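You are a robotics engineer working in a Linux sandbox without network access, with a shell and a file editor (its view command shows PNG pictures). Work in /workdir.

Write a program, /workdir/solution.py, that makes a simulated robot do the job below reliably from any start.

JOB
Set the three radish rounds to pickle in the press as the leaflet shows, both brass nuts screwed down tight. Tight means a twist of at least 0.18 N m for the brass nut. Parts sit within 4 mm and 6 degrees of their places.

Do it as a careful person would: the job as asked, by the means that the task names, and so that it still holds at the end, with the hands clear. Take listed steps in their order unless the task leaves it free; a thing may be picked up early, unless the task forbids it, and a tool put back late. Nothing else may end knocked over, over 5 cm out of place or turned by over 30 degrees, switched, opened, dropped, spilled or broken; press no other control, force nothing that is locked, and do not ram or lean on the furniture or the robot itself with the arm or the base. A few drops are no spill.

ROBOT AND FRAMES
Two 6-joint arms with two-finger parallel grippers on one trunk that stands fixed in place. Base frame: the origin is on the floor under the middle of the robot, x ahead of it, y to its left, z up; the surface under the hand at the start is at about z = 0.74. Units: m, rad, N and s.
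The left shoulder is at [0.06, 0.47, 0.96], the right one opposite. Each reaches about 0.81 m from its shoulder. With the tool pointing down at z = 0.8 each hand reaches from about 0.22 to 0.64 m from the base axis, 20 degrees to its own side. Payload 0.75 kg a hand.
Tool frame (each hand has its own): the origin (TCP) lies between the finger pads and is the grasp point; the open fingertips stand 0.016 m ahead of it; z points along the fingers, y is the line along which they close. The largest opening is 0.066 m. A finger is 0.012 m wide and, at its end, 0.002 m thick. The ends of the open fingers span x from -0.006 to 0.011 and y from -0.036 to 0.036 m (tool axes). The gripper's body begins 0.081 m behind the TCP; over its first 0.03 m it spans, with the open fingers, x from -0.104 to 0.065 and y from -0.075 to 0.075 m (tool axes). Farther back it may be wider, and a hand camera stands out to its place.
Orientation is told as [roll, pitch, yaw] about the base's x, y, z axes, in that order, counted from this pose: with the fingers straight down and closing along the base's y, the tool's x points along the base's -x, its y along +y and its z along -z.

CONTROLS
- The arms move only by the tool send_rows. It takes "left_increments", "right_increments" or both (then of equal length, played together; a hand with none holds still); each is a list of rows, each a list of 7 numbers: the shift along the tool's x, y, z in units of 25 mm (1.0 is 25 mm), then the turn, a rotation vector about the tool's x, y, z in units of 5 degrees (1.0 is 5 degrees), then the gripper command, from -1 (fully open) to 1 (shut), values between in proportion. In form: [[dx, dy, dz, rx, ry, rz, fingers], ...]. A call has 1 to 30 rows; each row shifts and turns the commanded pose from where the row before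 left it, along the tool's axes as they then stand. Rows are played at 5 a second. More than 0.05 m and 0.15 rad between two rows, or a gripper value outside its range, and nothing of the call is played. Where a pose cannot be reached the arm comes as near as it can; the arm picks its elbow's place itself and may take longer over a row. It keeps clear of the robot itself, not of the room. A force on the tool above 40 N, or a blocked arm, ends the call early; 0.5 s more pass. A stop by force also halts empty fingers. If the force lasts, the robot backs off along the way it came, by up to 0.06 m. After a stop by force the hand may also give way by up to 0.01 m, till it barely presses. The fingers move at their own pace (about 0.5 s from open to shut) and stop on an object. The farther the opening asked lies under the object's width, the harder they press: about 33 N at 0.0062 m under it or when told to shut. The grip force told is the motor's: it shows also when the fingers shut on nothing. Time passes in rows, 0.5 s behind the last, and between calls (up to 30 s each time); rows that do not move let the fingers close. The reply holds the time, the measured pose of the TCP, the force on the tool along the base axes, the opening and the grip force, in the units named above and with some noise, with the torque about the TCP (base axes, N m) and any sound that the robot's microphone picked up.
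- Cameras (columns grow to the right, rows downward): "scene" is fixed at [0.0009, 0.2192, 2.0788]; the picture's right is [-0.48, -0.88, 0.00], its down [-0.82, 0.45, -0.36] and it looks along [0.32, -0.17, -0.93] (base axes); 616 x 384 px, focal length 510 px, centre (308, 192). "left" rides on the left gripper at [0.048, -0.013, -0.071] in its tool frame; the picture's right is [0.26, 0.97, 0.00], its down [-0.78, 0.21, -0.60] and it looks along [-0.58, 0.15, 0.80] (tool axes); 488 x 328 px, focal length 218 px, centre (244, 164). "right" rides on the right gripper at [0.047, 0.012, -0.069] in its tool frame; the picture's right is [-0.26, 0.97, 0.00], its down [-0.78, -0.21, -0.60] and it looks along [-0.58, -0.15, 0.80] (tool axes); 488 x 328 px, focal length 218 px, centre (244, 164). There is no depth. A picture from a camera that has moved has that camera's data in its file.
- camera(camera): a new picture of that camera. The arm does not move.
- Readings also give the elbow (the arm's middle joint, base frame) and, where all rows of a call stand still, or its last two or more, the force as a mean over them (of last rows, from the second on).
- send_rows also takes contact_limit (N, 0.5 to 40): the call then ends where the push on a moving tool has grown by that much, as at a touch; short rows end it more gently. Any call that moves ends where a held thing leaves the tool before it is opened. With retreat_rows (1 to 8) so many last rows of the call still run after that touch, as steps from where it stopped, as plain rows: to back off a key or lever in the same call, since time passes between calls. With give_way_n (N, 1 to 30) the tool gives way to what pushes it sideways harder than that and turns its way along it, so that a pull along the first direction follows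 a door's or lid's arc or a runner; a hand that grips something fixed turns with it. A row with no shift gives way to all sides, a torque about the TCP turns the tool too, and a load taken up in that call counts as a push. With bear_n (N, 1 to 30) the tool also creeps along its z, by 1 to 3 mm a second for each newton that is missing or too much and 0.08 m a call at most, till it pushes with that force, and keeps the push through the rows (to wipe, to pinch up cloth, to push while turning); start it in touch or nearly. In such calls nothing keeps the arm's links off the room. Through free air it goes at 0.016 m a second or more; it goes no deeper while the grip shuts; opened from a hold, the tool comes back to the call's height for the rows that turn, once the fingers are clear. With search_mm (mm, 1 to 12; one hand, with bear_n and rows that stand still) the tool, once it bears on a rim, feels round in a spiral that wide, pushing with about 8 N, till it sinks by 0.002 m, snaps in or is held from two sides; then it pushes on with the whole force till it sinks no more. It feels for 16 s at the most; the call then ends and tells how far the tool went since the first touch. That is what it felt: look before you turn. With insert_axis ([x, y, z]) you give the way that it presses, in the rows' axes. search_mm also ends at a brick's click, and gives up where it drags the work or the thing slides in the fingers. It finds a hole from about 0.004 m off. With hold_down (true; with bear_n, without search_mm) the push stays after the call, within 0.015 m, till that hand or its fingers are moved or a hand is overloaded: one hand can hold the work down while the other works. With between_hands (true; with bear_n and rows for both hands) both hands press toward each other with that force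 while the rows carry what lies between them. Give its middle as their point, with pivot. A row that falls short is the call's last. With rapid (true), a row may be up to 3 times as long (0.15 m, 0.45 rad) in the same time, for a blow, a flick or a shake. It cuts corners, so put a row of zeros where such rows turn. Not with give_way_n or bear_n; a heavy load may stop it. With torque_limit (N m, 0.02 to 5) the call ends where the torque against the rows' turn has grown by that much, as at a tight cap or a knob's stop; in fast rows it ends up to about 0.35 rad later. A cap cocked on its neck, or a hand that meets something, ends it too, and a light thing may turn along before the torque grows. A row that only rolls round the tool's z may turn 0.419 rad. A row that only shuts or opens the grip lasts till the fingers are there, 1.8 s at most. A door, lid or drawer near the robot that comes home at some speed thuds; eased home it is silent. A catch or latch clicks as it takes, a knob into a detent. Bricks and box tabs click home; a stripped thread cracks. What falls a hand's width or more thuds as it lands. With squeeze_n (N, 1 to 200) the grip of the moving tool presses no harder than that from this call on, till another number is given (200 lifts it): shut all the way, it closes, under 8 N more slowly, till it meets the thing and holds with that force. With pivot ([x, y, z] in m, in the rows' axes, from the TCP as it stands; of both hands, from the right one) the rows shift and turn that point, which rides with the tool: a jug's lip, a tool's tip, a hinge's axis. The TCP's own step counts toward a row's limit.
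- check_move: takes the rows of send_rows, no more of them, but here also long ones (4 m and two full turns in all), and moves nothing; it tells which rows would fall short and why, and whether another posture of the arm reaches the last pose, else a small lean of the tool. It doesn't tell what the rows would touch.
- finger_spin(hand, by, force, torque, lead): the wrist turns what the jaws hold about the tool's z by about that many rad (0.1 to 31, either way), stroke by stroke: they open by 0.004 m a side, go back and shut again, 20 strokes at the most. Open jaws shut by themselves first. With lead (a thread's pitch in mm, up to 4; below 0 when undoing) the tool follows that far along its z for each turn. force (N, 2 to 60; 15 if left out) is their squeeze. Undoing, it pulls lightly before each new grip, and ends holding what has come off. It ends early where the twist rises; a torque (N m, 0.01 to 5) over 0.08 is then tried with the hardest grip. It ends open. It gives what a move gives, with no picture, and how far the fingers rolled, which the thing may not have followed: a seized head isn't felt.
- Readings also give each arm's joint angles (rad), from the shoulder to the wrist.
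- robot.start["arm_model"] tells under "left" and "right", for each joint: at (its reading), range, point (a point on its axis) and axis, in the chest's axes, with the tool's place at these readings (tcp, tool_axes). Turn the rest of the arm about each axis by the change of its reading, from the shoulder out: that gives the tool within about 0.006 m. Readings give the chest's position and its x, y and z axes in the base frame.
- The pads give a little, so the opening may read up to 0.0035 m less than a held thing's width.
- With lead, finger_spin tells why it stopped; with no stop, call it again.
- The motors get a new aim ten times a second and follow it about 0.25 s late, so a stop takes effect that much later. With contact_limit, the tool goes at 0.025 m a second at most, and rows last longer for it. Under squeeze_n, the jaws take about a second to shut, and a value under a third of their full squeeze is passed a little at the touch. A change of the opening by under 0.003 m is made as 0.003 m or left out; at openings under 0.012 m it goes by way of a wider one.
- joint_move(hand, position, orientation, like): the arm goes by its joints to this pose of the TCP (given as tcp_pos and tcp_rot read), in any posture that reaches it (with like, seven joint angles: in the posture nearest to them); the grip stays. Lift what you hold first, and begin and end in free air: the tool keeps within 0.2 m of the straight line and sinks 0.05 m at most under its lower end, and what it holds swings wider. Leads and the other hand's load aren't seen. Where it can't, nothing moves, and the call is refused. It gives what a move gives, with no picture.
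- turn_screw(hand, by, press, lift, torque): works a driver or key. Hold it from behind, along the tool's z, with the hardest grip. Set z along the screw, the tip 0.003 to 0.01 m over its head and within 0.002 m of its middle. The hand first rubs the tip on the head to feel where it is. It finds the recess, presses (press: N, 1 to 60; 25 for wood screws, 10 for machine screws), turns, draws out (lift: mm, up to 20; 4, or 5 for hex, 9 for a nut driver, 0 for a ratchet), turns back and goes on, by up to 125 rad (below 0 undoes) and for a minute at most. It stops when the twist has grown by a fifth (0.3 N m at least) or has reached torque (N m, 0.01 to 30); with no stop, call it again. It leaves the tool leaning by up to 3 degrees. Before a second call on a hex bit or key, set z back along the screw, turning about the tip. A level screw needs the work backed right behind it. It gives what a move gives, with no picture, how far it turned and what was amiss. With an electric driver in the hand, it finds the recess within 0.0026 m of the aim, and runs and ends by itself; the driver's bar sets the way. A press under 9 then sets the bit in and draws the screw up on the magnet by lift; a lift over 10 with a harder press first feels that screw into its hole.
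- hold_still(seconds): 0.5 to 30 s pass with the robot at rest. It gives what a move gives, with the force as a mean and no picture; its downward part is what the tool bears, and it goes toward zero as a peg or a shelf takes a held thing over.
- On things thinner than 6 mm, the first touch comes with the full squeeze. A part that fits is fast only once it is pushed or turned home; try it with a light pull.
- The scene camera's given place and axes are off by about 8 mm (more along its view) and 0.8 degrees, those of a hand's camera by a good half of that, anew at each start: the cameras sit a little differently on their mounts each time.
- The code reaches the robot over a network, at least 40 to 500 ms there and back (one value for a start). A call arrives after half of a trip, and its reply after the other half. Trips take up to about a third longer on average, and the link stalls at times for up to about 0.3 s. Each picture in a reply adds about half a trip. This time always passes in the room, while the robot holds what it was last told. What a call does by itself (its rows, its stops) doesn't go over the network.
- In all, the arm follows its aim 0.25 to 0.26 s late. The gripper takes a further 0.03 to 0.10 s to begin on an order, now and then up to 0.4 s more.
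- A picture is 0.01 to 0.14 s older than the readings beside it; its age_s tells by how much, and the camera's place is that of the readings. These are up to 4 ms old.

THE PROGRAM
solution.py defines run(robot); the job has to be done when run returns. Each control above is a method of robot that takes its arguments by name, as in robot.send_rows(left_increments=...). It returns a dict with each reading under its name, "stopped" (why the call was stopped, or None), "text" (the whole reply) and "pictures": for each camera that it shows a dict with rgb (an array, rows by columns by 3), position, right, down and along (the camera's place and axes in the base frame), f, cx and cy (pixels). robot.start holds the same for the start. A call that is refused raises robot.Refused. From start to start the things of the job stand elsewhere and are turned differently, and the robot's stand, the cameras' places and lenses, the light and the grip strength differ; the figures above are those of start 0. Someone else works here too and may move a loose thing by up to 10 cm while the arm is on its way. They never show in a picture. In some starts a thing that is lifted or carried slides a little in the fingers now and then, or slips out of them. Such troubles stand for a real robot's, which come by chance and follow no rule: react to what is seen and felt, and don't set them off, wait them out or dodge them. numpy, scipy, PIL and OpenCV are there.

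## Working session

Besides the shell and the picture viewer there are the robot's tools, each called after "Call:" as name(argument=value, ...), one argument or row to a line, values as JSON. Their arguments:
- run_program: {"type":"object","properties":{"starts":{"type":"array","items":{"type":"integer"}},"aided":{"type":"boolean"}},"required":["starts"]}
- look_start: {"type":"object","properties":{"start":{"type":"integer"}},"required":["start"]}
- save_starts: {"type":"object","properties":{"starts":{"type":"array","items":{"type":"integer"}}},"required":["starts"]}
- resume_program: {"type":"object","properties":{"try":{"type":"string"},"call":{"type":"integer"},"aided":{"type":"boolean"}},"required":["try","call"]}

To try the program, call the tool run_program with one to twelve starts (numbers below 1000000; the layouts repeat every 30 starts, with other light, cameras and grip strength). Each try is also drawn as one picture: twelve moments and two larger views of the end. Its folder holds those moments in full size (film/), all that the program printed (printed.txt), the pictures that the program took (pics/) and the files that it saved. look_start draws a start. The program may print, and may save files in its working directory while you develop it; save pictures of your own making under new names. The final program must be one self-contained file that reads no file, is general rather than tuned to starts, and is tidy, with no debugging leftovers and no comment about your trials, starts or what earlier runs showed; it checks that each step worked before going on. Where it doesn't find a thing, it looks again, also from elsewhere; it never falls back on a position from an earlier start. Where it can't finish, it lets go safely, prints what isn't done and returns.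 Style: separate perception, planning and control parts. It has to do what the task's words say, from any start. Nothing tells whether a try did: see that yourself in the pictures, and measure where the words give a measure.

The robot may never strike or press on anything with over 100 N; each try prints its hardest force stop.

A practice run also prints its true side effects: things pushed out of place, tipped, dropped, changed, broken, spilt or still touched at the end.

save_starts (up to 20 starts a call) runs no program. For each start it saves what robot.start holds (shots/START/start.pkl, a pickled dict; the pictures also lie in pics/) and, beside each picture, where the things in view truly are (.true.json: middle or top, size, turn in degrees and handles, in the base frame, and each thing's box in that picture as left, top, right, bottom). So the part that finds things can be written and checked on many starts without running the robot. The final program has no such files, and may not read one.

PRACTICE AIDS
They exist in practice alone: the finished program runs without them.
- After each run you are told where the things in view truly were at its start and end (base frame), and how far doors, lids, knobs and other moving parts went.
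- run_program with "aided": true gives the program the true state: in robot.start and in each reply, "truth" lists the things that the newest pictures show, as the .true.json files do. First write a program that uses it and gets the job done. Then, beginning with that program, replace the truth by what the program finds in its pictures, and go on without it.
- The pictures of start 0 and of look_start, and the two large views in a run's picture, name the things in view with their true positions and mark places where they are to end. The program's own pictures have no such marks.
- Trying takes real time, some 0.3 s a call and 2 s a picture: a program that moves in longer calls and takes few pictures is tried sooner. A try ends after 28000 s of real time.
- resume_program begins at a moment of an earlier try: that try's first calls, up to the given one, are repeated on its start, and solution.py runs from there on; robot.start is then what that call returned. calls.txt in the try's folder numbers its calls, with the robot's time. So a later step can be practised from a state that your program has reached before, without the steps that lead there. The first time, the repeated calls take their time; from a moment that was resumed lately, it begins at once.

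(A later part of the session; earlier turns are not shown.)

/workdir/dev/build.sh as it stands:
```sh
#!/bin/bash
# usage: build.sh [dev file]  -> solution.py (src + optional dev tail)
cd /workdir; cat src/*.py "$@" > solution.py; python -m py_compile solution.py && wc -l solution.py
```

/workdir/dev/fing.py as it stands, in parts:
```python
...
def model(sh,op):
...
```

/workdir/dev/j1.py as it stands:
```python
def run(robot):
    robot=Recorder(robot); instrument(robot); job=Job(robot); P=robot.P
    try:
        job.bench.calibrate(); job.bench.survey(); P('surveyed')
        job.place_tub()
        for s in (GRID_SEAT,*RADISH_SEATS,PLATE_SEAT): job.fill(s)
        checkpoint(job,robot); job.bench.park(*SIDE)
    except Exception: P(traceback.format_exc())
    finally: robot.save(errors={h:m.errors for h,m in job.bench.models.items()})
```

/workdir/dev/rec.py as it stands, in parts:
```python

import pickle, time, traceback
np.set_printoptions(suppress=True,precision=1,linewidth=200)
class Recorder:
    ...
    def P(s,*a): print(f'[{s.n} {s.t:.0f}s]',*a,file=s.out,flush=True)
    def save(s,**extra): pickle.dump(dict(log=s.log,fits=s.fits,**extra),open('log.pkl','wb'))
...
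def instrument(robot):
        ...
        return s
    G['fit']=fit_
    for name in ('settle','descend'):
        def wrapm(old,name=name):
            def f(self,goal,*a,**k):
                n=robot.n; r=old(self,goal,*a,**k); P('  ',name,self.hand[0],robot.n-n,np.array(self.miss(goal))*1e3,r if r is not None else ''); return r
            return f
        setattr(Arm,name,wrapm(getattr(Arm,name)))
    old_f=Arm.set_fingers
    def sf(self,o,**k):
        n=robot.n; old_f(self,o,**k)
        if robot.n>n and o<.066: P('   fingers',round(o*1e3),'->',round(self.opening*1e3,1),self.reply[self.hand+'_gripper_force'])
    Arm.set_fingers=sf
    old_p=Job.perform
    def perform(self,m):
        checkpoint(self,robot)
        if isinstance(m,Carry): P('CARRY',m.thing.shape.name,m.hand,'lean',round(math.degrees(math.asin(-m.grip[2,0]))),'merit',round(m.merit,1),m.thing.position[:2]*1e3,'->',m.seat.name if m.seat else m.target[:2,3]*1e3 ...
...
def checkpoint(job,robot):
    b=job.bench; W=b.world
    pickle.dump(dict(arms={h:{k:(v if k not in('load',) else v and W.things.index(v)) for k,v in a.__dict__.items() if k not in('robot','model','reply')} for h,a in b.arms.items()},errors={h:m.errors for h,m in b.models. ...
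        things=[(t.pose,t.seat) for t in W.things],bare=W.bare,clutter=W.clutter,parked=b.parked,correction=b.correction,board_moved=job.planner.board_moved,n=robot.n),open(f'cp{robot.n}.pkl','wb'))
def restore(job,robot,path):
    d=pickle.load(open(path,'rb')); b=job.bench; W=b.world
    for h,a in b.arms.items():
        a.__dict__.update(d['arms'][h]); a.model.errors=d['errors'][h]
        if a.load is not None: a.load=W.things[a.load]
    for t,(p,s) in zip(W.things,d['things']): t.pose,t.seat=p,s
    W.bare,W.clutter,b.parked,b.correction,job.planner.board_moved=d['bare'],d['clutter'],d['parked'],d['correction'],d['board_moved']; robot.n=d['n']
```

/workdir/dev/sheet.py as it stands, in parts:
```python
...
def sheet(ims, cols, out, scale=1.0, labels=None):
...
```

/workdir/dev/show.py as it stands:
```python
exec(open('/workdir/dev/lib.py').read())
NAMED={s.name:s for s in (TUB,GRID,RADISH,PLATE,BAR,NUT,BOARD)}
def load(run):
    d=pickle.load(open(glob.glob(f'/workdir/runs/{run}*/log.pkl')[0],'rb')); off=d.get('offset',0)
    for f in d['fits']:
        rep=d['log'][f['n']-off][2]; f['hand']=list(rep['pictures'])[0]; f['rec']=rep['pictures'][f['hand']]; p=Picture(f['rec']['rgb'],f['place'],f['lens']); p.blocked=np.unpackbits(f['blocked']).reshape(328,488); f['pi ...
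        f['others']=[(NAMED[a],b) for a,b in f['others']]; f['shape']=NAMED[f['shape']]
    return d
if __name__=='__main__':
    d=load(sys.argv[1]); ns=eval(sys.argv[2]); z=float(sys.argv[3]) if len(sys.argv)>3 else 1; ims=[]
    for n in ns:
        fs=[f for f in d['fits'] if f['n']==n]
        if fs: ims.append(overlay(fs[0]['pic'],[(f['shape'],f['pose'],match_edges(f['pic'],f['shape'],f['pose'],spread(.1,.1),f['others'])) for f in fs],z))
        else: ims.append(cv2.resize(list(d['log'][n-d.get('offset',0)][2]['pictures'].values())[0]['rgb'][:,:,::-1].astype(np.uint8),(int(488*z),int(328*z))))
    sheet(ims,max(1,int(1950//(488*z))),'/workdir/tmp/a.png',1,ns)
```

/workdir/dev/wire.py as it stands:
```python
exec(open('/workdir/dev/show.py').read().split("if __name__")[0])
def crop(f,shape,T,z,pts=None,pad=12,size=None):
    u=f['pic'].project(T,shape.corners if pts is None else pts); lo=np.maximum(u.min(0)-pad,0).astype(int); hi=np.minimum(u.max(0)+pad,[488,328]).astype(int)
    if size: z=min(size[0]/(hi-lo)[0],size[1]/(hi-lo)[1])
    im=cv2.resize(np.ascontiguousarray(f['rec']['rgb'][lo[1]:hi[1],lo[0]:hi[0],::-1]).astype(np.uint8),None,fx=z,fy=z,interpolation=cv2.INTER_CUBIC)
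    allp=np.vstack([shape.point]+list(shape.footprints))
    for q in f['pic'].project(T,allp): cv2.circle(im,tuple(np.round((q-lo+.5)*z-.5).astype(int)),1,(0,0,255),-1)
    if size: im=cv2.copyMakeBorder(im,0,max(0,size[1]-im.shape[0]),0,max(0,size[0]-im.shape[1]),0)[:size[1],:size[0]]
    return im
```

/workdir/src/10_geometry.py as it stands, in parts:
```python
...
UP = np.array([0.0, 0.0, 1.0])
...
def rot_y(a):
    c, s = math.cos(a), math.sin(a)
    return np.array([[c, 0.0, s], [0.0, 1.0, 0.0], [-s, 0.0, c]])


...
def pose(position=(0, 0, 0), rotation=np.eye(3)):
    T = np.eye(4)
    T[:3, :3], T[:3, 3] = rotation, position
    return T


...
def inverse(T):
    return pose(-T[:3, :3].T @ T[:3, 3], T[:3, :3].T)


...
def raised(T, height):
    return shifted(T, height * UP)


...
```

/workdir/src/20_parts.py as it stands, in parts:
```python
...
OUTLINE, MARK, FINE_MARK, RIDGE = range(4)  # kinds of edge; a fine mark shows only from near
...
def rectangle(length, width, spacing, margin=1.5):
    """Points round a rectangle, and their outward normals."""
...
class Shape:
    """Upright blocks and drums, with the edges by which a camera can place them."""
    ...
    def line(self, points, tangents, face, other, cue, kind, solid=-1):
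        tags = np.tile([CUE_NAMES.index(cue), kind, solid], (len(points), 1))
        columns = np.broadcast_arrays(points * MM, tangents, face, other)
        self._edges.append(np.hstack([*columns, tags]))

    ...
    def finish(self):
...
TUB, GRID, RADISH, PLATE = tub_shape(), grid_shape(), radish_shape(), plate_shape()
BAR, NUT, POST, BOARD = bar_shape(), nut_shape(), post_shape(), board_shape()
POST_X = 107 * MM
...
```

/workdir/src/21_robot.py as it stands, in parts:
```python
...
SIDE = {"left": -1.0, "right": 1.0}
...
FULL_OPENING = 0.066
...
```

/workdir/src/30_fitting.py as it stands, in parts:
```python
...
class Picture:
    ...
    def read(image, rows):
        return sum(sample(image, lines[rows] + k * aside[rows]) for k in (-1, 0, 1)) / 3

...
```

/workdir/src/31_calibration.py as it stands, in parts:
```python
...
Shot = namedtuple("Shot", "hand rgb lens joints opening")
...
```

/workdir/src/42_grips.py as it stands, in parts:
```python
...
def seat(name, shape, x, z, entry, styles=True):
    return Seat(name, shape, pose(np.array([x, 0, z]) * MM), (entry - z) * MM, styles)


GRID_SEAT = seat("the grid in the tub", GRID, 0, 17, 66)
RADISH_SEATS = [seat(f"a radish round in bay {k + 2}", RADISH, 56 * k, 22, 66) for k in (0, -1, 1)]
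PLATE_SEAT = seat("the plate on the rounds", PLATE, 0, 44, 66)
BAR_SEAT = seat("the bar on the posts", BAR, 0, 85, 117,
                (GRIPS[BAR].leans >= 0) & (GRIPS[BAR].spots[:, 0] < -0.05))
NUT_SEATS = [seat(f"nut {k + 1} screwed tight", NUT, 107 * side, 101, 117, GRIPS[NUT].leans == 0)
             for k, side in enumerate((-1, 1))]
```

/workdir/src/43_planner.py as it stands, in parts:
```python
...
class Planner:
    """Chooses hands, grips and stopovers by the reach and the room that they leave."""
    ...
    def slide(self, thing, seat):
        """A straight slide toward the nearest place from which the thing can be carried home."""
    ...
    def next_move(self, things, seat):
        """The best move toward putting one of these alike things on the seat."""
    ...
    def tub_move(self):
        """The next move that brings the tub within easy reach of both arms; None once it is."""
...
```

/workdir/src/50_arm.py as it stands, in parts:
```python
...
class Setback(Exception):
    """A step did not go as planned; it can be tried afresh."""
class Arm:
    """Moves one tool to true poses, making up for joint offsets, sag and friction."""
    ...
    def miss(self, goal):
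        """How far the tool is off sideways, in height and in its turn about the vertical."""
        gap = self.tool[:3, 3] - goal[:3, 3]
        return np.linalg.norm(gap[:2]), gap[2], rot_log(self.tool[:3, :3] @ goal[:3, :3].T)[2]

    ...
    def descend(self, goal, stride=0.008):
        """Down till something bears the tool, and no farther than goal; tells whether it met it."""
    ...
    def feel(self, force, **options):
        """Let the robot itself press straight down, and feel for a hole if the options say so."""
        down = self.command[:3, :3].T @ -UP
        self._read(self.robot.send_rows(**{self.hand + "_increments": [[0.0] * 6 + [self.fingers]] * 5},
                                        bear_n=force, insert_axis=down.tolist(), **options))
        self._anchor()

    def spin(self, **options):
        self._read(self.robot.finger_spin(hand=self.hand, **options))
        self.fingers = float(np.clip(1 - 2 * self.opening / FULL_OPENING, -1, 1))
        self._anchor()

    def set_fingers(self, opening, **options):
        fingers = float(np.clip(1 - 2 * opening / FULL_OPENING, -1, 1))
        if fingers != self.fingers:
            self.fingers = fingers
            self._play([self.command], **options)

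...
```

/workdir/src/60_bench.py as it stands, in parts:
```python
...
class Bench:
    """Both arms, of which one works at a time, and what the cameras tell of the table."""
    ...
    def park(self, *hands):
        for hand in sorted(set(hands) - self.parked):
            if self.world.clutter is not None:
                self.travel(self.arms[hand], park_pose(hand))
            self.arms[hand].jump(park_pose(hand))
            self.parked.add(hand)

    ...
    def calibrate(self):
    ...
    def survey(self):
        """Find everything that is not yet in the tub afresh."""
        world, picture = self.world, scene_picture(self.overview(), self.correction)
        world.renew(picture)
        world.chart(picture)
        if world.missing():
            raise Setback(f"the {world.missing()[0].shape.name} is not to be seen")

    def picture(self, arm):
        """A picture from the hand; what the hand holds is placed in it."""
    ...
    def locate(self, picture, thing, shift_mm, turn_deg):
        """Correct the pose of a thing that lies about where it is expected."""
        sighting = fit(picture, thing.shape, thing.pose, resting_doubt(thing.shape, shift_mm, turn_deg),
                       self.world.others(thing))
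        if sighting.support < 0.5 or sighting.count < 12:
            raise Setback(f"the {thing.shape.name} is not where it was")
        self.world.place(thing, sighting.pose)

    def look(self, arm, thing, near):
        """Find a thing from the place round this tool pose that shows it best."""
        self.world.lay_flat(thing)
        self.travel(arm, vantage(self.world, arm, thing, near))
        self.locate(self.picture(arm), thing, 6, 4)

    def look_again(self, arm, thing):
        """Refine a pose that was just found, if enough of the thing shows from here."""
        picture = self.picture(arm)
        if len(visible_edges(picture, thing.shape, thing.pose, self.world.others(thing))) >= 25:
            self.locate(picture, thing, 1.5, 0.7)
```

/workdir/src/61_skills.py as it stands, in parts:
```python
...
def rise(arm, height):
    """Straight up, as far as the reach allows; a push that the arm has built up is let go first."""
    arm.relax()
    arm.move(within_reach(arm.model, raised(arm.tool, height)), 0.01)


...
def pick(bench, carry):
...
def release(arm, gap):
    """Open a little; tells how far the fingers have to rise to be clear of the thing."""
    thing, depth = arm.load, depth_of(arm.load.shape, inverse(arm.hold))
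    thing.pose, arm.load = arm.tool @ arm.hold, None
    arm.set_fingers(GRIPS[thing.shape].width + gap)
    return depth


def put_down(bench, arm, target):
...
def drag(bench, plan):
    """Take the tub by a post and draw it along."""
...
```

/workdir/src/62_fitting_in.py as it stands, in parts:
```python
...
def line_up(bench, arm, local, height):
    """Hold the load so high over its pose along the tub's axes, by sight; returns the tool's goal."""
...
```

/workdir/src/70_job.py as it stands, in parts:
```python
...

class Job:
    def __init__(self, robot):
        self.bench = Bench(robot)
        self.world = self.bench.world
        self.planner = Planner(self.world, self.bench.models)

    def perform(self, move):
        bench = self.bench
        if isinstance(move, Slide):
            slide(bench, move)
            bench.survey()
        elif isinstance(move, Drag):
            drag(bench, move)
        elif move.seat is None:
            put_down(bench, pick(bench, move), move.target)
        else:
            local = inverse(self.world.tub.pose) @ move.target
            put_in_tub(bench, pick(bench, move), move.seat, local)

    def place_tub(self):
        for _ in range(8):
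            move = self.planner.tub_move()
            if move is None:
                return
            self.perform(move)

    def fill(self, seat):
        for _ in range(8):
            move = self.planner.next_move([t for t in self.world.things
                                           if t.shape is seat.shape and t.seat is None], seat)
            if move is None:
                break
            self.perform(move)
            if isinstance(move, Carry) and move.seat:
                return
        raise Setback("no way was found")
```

```bash
cd /workdir; cat runs/017_start7/dev.txt; tail -8 runs/017_start21/dev.txt
```

```text
[23 63s] surveyed
[23 63s] Traceback (most recent call last):
  File "solution.py", line 1985, in run
    job.place_tub()
    ~~~~~~~~~~~~~^^
  File "solution.py", line 1908, in place_tub
    self.perform(move)
    ~~~~~~~~~~~~^^^^^^
  File "solution.py", line 1958, in perform
    checkpoint(self,robot)
    ~~~~~~~~~~^^^^^^^^^^^^
  File "solution.py", line 1972, in checkpoint
    pickle.dump(dict(arms={h:{k:(v if k not in('load',) else v and W.things.index(v)) for k,v in a.__dict__.items() if k not in('robot','model','reply')} for h,a in b.arms.items()},errors={h:m.errors for h,m in b.models.items()},
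    ~~~~~~~~~~~^^^^^^^^^^^^^^^^^^^^^^^^^^^^^^^^^^^^^^^^^^^^^^^^^^^^^^^^^^^^^^^^^^^^^^^^^^^^^^^^^^^^^^^^^^^^^^^^^^^^^^^^^^^^^^^^^^^^^^^^^^^^^^^^^^^^^^^^^^^^^^^^^^^^^^^^^^^^^^^^^^^^^^^^^^^^^^^^^^^^^^^^^^^^^^^^^^^^^^^^^^^^^^^^^^^^^^
        things=[(t.pose,t.seat) for t in W.things],bare=W.bare,clutter=W.clutter,parked=b.parked,correction=b.correction,board_moved=job.planner.board_moved,n=robot.n),open(f'cp{robot.n}.pkl','wb'))
        ^^^^^^^^^^^^^^^^^^^^^^^^^^^^^^^^^^^^^^^^^^^^^^^^^^^^^^^^^^^^^^^^^^^^^^^^^^^^^^^^^^^^^^^^^^^^^^^^^^^^^^^^^^^^^^^^^^^^^^^^^^^^^^^^^^^^^^^^^^^^^^^^^^^^^^^^^^^^^^^^^^^^^^^^^^^^^^^^^^^^^^^^^^^^^^
_pickle.PicklingError: Can't pickle <class '<run_path>.Shot'>: import of module '<run_path>' failed

    ~~~~~~~~~~^^^^^^^^^^^^
  File "solution.py", line 1972, in checkpoint
    pickle.dump(dict(arms={h:{k:(v if k not in('load',) else v and W.things.index(v)) for k,v in a.__dict__.items() if k not in('robot','model','reply')} for h,a in b.arms.items()},errors={h:m.errors for h,m in b.models.items()},
    ~~~~~~~~~~~^^^^^^^^^^^^^^^^^^^^^^^^^^^^^^^^^^^^^^^^^^^^^^^^^^^^^^^^^^^^^^^^^^^^^^^^^^^^^^^^^^^^^^^^^^^^^^^^^^^^^^^^^^^^^^^^^^^^^^^^^^^^^^^^^^^^^^^^^^^^^^^^^^^^^^^^^^^^^^^^^^^^^^^^^^^^^^^^^^^^^^^^^^^^^^^^^^^^^^^^^^^^^^^^^^^^^^
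        things=[(t.pose,t.seat) for t in W.things],bare=W.bare,clutter=W.clutter,parked=b.parked,correction=b.correction,board_moved=job.planner.board_moved,n=robot.n),open(f'cp{robot.n}.pkl','wb'))
        ^^^^^^^^^^^^^^^^^^^^^^^^^^^^^^^^^^^^^^^^^^^^^^^^^^^^^^^^^^^^^^^^^^^^^^^^^^^^^^^^^^^^^^^^^^^^^^^^^^^^^^^^^^^^^^^^^^^^^^^^^^^^^^^^^^^^^^^^^^^^^^^^^^^^^^^^^^^^^^^^^^^^^^^^^^^^^^^^^^^^^^^^^^^^^^
_pickle.PicklingError: Can't pickle <class '<run_path>.Shot'>: import of module '<run_path>' failed
```

```bash
cd /workdir; cat > dev/ed.py <<'E'
def sub(p,a,b,n=1):
    p='/workdir/'+p; s=open(p).read(); assert a in s,(p,a); open(p,'w').write(s.replace(a,b) if n==0 else s.replace(a,b,n))
def between(p,a,b,new):
    p='/workdir/'+p; s=open(p).read(); i=s.index(a); j=s.index(b,i+1) if b else len(s); open(p,'w').write(s[:i]+new+s[j:])
E
python - <<'E'
exec(open('/workdir/dev/ed.py').read())
sub('dev/rec.py',"(v if k not in('load',) else v and W.things.index(v))","(v and tuple(v) if k=='shot' else v if k not in('load',) else v and W.things.index(v))")
sub('dev/rec.py',"a.model.errors=d['errors'][h]","a.model.errors=d['errors'][h]; a.shot=Shot(*a.shot)")
sub('dev/rec.py',"    old_f=Arm.set_fingers","""    for name in ('feel','spin'):
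        def wrapm(old,name=name):
            def f(self,*a,**k):
                T=self.tool; r=old(self,*a,**k); P('  ',name,a,k,'moved',(self.tool-T)[:3,3]*1e3,'open',round(self.opening*1e3,1),'|',self.reply['stopped'],'|',' '.join(l for l in self.reply['text'].split('\\n') if not l.startswith(('left_','right_','chest','t:')))[:500]); return r
            return f
        setattr(Arm,name,wrapm(getattr(Arm,name)))
    old_r=Job.recover
    def recover(self,why): P('SETBACK',why); robot.setbacks=getattr(robot,'_r') and robot.__dict__.get('setbacks',0)+1; assert robot.setbacks<=MAX_SETBACKS; old_r(self,why)
    Job.recover=recover
    old_f=Arm.set_fingers""")
sub('dev/rec.py',"import pickle, time, traceback","import pickle, time, traceback\nMAX_SETBACKS=3")
open('/workdir/src/62_fitting_in.py','a').write('''

def put_on_posts(bench, arm, seat, local):
    """The bar is tipped a little, so that the hole by the hand takes its stud first."""
    thing, tub, hole = arm.load, bench.world.tub, pose((-POST_X, 0, 0))
    tipped = local @ hole @ pose(rotation=rot_y(-0.025)) @ inverse(hole)
    goal = line_up(bench, arm, tipped, seat.entry + 0.005)
    for _ in range(3):
        arm.descend(raised(goal, 0.004), stride=0.006)
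        if arm.miss(goal)[1] < 0.012:
            break
        bench.look_again(arm, tub)
        arm.feel(5, search_mm=4)
    else:
        raise Setback("the bar does not go on the posts")
    arm.descend(raised(goal, -0.012), stride=0.006)
    rise(arm, release(arm, 0.014) + 0.05)
    arm.set_fingers(FULL_OPENING)
    thing.seat = local
    bench.look(arm, tub, arm.tool)
    bench.locate(bench.picture(arm), thing, 2, 1)
    thing.seat = inverse(tub.pose) @ thing.pose


def screw_on(bench, arm, seat, local):
    thing, tub = arm.load, bench.world.tub
    goal = line_up(bench, arm, local, seat.entry + 0.006)
    arm.descend(goal, stride=0.005)
    arm.feel(5, search_mm=4)
    for _ in range(6):
        arm.spin(by=20, force=15, torque=0.3, lead=1.25)
        thing.pose = arm.tool @ arm.hold
        bench.picture(arm)
    release(arm, 0.014)
    thing.seat = local
    rise(arm, 0.05)
''')
between('src/70_job.py','class Job:',None,'''class Job:
    FITTINGS = {GRID: put_in_tub, RADISH: put_in_tub, PLATE: put_in_tub, BAR: put_on_posts, NUT: screw_on}

    def __init__(self, robot):
        self.bench = Bench(robot)
        self.world = self.bench.world
        self.planner = Planner(self.world, self.bench.models)

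    def perform(self, move):
        bench = self.bench
        if isinstance(move, Slide):
            slide(bench, move)
            bench.survey()
        elif isinstance(move, Drag):
            drag(bench, move)
        elif move.seat is None:
            put_down(bench, pick(bench, move), move.target)
        else:
            local = inverse(self.world.tub.pose) @ move.target
            self.FITTINGS[move.seat.shape](bench, pick(bench, move), move.seat, local)

    def recover(self, why):
        bench = self.bench
        for hand, arm in bench.arms.items():
            if hand not in bench.parked:
                rise(arm, 0.06)
                assert not arm.load
                arm.set_fingers(FULL_OPENING)
        bench.survey()

    def place_tub(self):
        for _ in range(8):
            move = self.planner.tub_move()
            if move is None:
                return
            try:
                self.perform(move)
            except Setback as why:
                self.recover(why)

    def fill(self, seat):
        for _ in range(8):
            move = self.planner.next_move([t for t in self.world.things
                                           if t.shape is seat.shape and t.seat is None], seat)
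            if move is None:
                break
            try:
                self.perform(move)
                if isinstance(move, Carry) and move.seat:
                    return
            except Setback as why:
                self.recover(why)
        raise Setback("no way was found")
''')
open('/workdir/dev/j1.py','w').write('''def run(robot):
    robot=Recorder(robot); instrument(robot); job=Job(robot); P=robot.P; off=0
    try:
        if RESUME: restore(job,robot,RESUME); off=robot.n
        else: job.bench.calibrate(); job.bench.survey(); P('surveyed')
        job.place_tub(); seats=[GRID_SEAT,*RADISH_SEATS,PLATE_SEAT,BAR_SEAT,*NUT_SEATS]
        for s in seats[sum(t.seat is not None for t in job.world.things):UPTO]: job.fill(s)
        checkpoint(job,robot); job.bench.park(*SIDE)
    except Exception: P(traceback.format_exc()[-900:])
    finally: robot.save(errors={h:m.errors for h,m in job.bench.models.items()},offset=off)
''')
open('/workdir/dev/go.sh','w').write('''#!/bin/bash
# go.sh [upto] [run call]
cd /workdir; R=None; [ -n "$2" ] && R="'/workdir/$(ls runs/$2*/cp$3.pkl)'"
printf "\\nRESUME=$R\\nUPTO=${1:-9}\\n" > tmp/opt.py; dev/build.sh dev/rec.py tmp/opt.py dev/j1.py
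''')
E
chmod +x dev/go.sh; dev/go.sh
```

```text
2056 solution.py
```

Call:
run_program(
  starts=[7,21],
  aided=true,
)

```text
start 7: the program ran to its end; ended at 100 s after 45 calls; force stops 0; side effects: pp bar is still touched; picture: runs/018_start7/film.png
truly, at the start (base frame, m): radish round middle [0.344, 0.228, 0.751], turned -60.0 degrees; radish round middle [0.309, 0.087, 0.751], turned 22.0 degrees; radish round middle [0.298, -0.191, 0.751], turned -10.0 degrees; press tub middle [0.484, 0.046, 0.799], turned -92.0 degrees; drain grid middle [0.51, 0.318, 0.751], turned -12.0 degrees; pressing plate middle [0.644, 0.158, 0.76], turned -84.0 degrees; cross bar middle [0.497, -0.12, 0.748], turned 0.0 degrees; brass nut middle [0.612, -0.18, 0.749], turned -70.0 degrees; brass nut middle [0.494, -0.202, 0.749], turned 82.0 degrees; small cutting board middle [0.372, 0.07, 0.743], turned -90.0 degrees; noodle chute middle [0.497, 0.448, 0.764], turned 180.0 degrees; noodle chute middle [0.497, 0.518, 0.764], turned 180.0 degrees; thumb nut middle [0.437, -0.43, 0.75], turned -90.0 degrees
truly, at the end (base frame, m): radish round middle [0.344, 0.228, 0.751], turned -60.0 degrees; radish round middle [0.309, 0.087, 0.751], turned 22.0 degrees; radish round middle [0.298, -0.191, 0.751], turned -10.0 degrees; press tub middle [0.486, 0.045, 0.799], turned -92.0 degrees; drain grid middle [0.51, 0.318, 0.751], turned -12.0 degrees; pressing plate middle [0.644, 0.158, 0.76], turned -84.0 degrees; cross bar middle [0.358, -0.14, 0.843], turned -45.0 degrees; brass nut middle [0.612, -0.18, 0.749], turned -70.0 degrees; brass nut middle [0.494, -0.202, 0.749], turned 82.0 degrees; small cutting board middle [0.372, 0.07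, 0.743], turned -90.0 degrees; short post middle [0.367, 0.662, 0.771], turned -90.0 degrees; short post middle [0.412, 0.662, 0.771], turned -90.0 degrees; medium post middle [0.457, 0.662, 0.791], turned -90.0 degrees; thumb nut middle [0.437, -0.43, 0.75], turned -90.0 degrees; medium post middle [0.502, 0.662, 0.791], turned -90.0 degrees; noodle chute middle [0.497, 0.588, 0.764], turned 180.0 degrees

start 21: the program ran to its end; ended at 248 s after 158 calls; force stops 0; side effects: none; picture: runs/018_start21/film.png
truly, at the start (base frame, m): radish round middle [0.575, 0.103, 0.751], turned -47.0 degrees; radish round middle [0.304, -0.096, 0.751], turned -89.0 degrees; radish round middle [0.517, -0.291, 0.751], turned -85.0 degrees; press tub middle [0.497, -0.08, 0.799], turned -90.0 degrees; drain grid middle [0.396, 0.144, 0.751], turned 4.0 degrees; pressing plate middle [0.623, -0.094, 0.76], turned -93.0 degrees; cross bar middle [0.606, -0.324, 0.748], turned -81.0 degrees; brass nut middle [0.44, -0.313, 0.749], turned -169.0 degrees; brass nut middle [0.394, -0.258, 0.749], turned 1.0 degrees; small cutting board middle [0.372, -0.08, 0.743], turned -90.0 degrees; thumb nut middle [0.437, -0.58, 0.75], turned -90.0 degrees; noodle chute middle [0.497, 0.298, 0.764], turned 180.0 degrees; fan guard middle [0.607, -0.595, 0.774], turned -90.0 degrees; thumb nut middle [0.437, -0.66, 0.75], turned -90.0 degrees; noodle chute middle [0.497, 0.368, 0.764], turned 180.0 degrees; leaflet middle [0.807, -0.137, 0.873], turned -85.0 degrees
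truly, at the end (base frame, m): radish round middle [0.575, 0.103, 0.751], turned -47.0 degrees; radish round middle [0.304, -0.096, 0.751], turned -89.0 degrees; radish round middle [0.517, -0.291, 0.751], turned -85.0 degrees; press tub middle [0.467, -0.017, 0.799], turned -90.0 degrees; drain grid middle [0.468, -0.016, 0.774], turned 90.0 degrees; pressing plate middle [0.623, -0.094, 0.76], turned -93.0 degrees; cross bar middle [0.606, -0.324, 0.748], turned -81.0 degrees; brass nut middle [0.44, -0.313, 0.749], turned -169.0 degrees; brass nut middle [0.394, -0.258, 0.749], turned 1.0 degrees; small cutting board middle [0.372, -0.08, 0.743], turned -90.0 degrees; noodle chute middle [0.497, 0.298, 0.764], turned 180.0 degrees; thumb nut middle [0.437, -0.58, 0.75], turned -90.0 degrees; thumb nut middle [0.437, -0.66, 0.75], turned -90.0 degrees; noodle chute middle [0.497, 0.368, 0.764], turned 180.0 degrees; leaflet middle [0.807, -0.137, 0.873], turned -85.0 degrees; fan guard middle [0.607, -0.595, 0.774], turned -90.0 degrees
```

```bash
cd /workdir; grep -v '^ *File\|\^\^' runs/018_start7/dev.txt | head -30;  grep -v '^ *File\|\^\^' runs/018_start21/dev.txt | cut -c1-150
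```

```text
[24 64s] surveyed
[24 64s] CARRY bar right lean 25 merit 3.9 [ 494.8 -126. ] -> [ 360. -145.]
[26 73s]    fit bar 0.89/204 [12.  -2.3 -8.5] [ 0.  -2.1  0.8] err [ 9.5 -8.5 -8.5] yaw -0.1 tilt 2.1/0
[31 80s]    settle r 4 [ 1.3 -1.2  3.4] 
[32 80s]    fit bar 0.99/157 [-5.1  2.2  5.3] [-0.4  2.  -0.9] err [ 4.5 -6.2 -3.3] yaw -0.9 tilt 0.4/0
[33 81s]    fingers 48 -> 48.1 0.2
[35 83s]    settle r 2 [ 1.2 -0.2  0.4] 
[37 86s]    descend r 2 [ 1.2  0.7 -3.8] False
[38 87s]    fingers 0 -> 31.0 32.7
[41 90s]    fit bar 0.97/141 [-2.2  0.3  0.3] [-0.3 -0.8  0.1] err [ 1.5 -5.4 -3. ] yaw -0.5 tilt 1.4/1
[43 96s]    fit bar 0.26/37 [ 0.  -0.   0.2] [ 0.  0. -0.] err [ 0.5 -5.4 -2.7] yaw -0.6 tilt 1.2/2
[43 96s] SETBACK the bar has shifted in the fingers
[45 100s] ingers")
<run_path>.Setback: the bar has shifted in the fingers

During handling of the above exception, another exception occurred:

Traceback (most recent call last):
AssertionError

[24 62s] surveyed
[24 62s] CARRY grid left lean -8 merit 4.1 [395.3 145.4] -> [345. 140.]
[26 72s]    fit grid 1.00/256 [-1.8 -3.2 -0.9] [-0.1  0.3  0.2] err [ 0.8  4.7 -0.4] yaw 1.2 tilt 0.4/0
[27 73s]    settle l 0 [ 1.3  2.7 -4.7] 
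[28 73s]    fit grid 0.99/240 [ 0.   0.  -0.3] [0.1 0.  0. ] err [ 0.8  4.7 -0.7] yaw 1.2 tilt 0.4/0
[29 74s]    fingers 20 -> 20.1 0.0
[29 74s]    settle l 0 [ 0.9  0.  -7.4] 
[32 78s]    descend l 3 [ 0.8  0.4 -5. ] False
[33 79s]    fingers 0 -> 3.0 29.1
[36 82s]    fit grid 0.96/177 [ 0.4  0.2 -0.2] [-0.  -0.1 -0.4] err [ 0.2  5.  -1.5] yaw 1.1 tilt 0.9/1
[38 86s]    fit grid 0.90/166 [ 0.1  0.  -0.2] [ 0.1 -0.2 -0.1] err [ 0.  4. -2.] yaw 1.2 tilt 1.4/2
[43 92s]    descend l 4 [ 0.9 14.8 -3.2] True
[44 93s]    fingers 18 -> 17.9 0.0
[48 97s]    fit grid 0.98/237 [-0.4 -0.4 -1.4] [0.3 0.5 0.1] err [-0.   3.6 -0.9] yaw 1.4 tilt 0.6/0
[48 97s] DRAG left [-24.1  67.4]
[51 106s]    fit tub 1.00/99 [ 0.4 -0.8 -0.8] [-0.2 -0.9  0. ] err [ 5.1  4.1 -0.8] yaw 1.2 tilt 0.9/0
[53 108s]    settle l 1 [ 2.  -4.2  2.3] 
[54 108s]    fit tub 0.99/89 [0.4 0.5 0.3] [ 0.1 -0.1  0. ] err [ 4.7  4.4 -0.5] yaw 1.3 tilt 0.9/0
[55 109s]    fingers 34 -> 33.8 0.1
[55 109s]    settle l 0 [1.3 0.  2.1] 
[61 116s]    descend l 6 [ 1.4  3.5 -4.8] False
[62 117s]    fingers 0 -> 17.5 28.5
[66 123s]    fingers 34 -> 34.6 0.1
[70 128s]    fit tub 0.94/87 [-1.7  4.2  0.2] [-0.1 -0.8 -2.5] err [5.2 4.5 0.2] yaw 1.2 tilt 0.8/0
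[70 128s] DRAG left [4. 7.]
[72 130s]    fit tub 0.95/79 [-0.6 -0.4  0.3] [-0.3 -0.7 -0. ] err [5.5 4.1 0.2] yaw 1.2 tilt 0.7/0
[73 132s]    settle l 0 [ 0.4  2.6 -7.1] 
[74 132s]    fit tub 1.00/79 [ 0.1  0.4 -0.6] [ 0.1 -0.   0. ] err [ 5.1  4.1 -0.3] yaw 1.2 tilt 0.7/0
[75 133s]    fingers 34 -> 33.8 0.1
[75 133s]    settle l 0 [ 0.5  0.  -9.8] 
[83 142s]    descend l 8 [ 1.  -1.3 -3.5] False
[84 144s]    fingers 0 -> 17.9 28.9
[91 152s]    fingers 34 -> 33.8 0.0
[95 157s]    fit tub 1.00/79 [-0.3  0.2  0. ] [-0.2 -0.7 -0.2] err [5.2 3.5 0. ] yaw 1.7 tilt 0.7/0
[95 157s] DRAG right [-11.    1.4]
[99 169s]    fit tub 1.00/152 [-0.5  3.2 -0.8] [ 0.2 -0.1 -0.3] err [ 2.5  3.3 -0.8] yaw 1.4 tilt 0.3/0
[100 171s]    settle r 0 [ 0.8  2.3 -3.9] 
[101 171s]    fit tub 0.99/139 [-0.2 -0.  -0.4] [-0.1  0.1  0.1] err [ 2.4  3.3 -1.2] yaw 1.4 tilt 0.1/0
[102 172s]    fingers 34 -> 33.8 0.0
[102 172s]    settle r 0 [ 0.2  0.  -1.5] 
[108 179s]    descend r 6 [ 0.5  2.9 -0.6] False
[109 180s]    fingers 0 -> 17.9 29.2
[113 185s]    fingers 34 -> 33.8 0.1
[117 190s]    fit tub 1.00/142 [-0.1 -0.  -1. ] [-0.  -0.1  0.1] err [ 2.   3.9 -1. ] yaw 1.7 tilt 0.1/0
[117 190s] CARRY grid left lean -20 merit 3.4 [345.  139.7] -> the grid in the tub
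[122 206s]    fit grid 0.98/252 [ 1.  -1.6 -0.5] [-0.1  0.2 -0.1] err [1.9 4.  0. ] yaw 1.3 tilt 0.2/0
[123 207s]    settle l 0 [0.2 0.8 2.1] 
[124 207s]    fit grid 0.98/233 [-0.3  0.  -0.2] [0. 0. 0.] err [ 1.8  3.7 -0.1] yaw 1.3 tilt 0.2/0
[125 208s]    fingers 20 -> 19.4 0.1
[125 208s]    settle l 0 [0.6 0.  4.1] 
[128 212s]    descend l 3 [ 0.7  0.8 -3.2] False
[129 213s]    fingers 0 -> 3.0 29.7
[132 215s]    fit grid 0.93/186 [ 0.7  0.  -0.3] [ 0.2 -0.2  0. ] err [ 2.4  3.5 -0.6] yaw 0.9 tilt 0.2/0
[135 225s]    fit grid 0.93/188 [ 0.1 -0.  -0. ] [-0.4 -0.5  0.3] err [ 2.8  4.5 -1.8] yaw 1.0 tilt 0.7/1
[135 225s]    fit tub 1.00/37 [ 2.  -0.9 -0. ] [ 0.1 -0.1  0. ] err [ 3.  6. -0.] yaw 1.7 tilt 0.1/0
[138 228s]    fit grid 0.96/194 [ 0. -0. -0.] [ 0.4 -0.  -0. ] err [ 2.2  5.1 -1.3] yaw 1.0 tilt 0.3/1
[139 229s]    settle l 1 [0.4 1.5 0.8] 
[140 229s]    fit grid 0.92/185 [-0.  -0.1  0. ] [-0.1 -0.  -0. ] err [ 3.1  5.2 -1.4] yaw 0.8 tilt 0.2/0
[140 229s]    settle l 0 [0.5 1.6 0.2] 
[147 236s]    descend l 7 [ 1.1 -1.1 -2.6] False
[147 236s]    descend l 0 [ 1.1 -1.1 -2.6] False
[147 236s]    descend l 0 [ 1.1 -1.1 -2.6] False
[148 237s]    settle l 1 [ 0.5 -2.3 -1.9] 
[151 240s]    descend l 3 [ 1.6 19.5  4.3] True
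[152 242s]    fingers 9 -> 8.0 0.0
[157 248s]    fit tub 0.94/148 [-1.1 -0.3  0.9] [-0.3 -0.2  0.1] err [2.9 4.8 0.9] yaw 1.8 tilt 0.3/0
[158 248s]    fit grid 0.85/111 [1.5 0.1 2.3] [ 0.3 -2.   0.2] err [3.3 4.2 1.1] yaw 2.3 tilt 2.3/0
[158 248s]   SEAT est [ 0.7 -1.2  5.7] true [(array([ 1. , -1. , 22.5]), 0)]
[158 248s] Traceback (most recent call last):
    for s in seats[sum(t.seat is not None for t in job.world.things):UPTO]: job.fill(s)
    raise Setback("no way was found")
<run_path>.Setback: no way was found
```

```bash
cd /workdir; python dev/show.py 018_start7 "[26,32,41,43]" 1; cp tmp/a.png tmp/b.png; python dev/show.py 018_start21 "[135,140,157,158]" 1; python -c "
import cv2,numpy as np; cv2.imwrite('/workdir/tmp/a.png',np.vstack([cv2.imread('/workdir/tmp/b.png'),cv2.imread('/workdir/tmp/a.png')]))"
```

```text
(no output)
```

View /workdir/tmp/a.png

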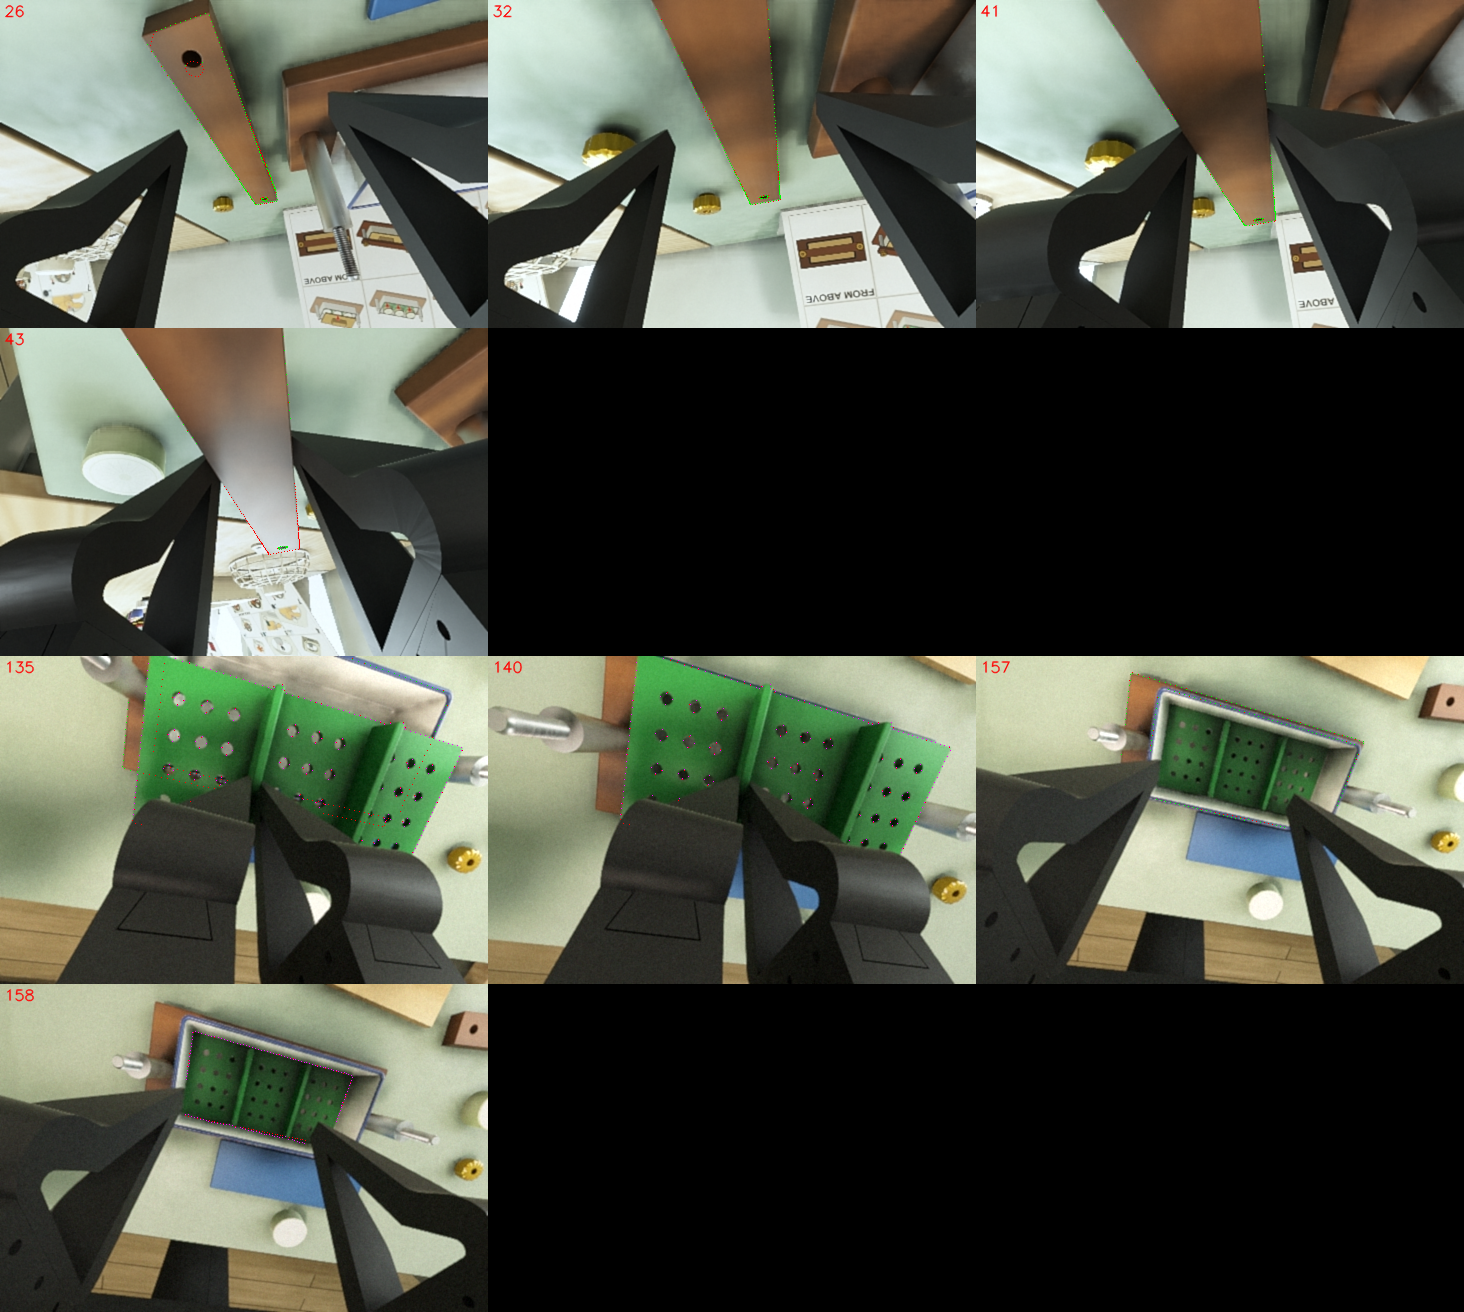

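```bash
cd /workdir; python - <<'E'
exec(open('/workdir/dev/wire.py').read())
d=load('018_start7')
for f in d['fits']: print(f['n'],[t['centre'] for t in f['truth'] if t['name']=='press tub'])
d=load('016'); d5=load('015'); fs=[f for f in d['fits'] if f['n'] in (60,81,55)]+[f for f in d5['fits'] if f['n'] in (52,97,116)]
ims=[]
for f in fs:
    s=Shape('x',0); pts,n=rectangle(168,80,8); s.line(pts+[0,0,17],n,UP,n,'blue',MARK); pts,n=rectangle(168,80,30); s.line(pts+[0,0,22.5],n,UP,n,'blue',MARK); s.finish()
    ims.append(crop(f,s,f['pose'],4,np.array([[x,y,z] for x in(-.09,.09) for y in(-.045,.045) for z in (.014,.066)]),size=(640,500)))
sheet(ims,3,'/workdir/tmp/a.png',1,list(range(6)))
E
```

```text
26 [[0.484, 0.046, 0.799]]
32 [[0.486, 0.045, 0.799]]
41 [[0.486, 0.045, 0.799]]
43 [[0.486, 0.045, 0.799]]
```

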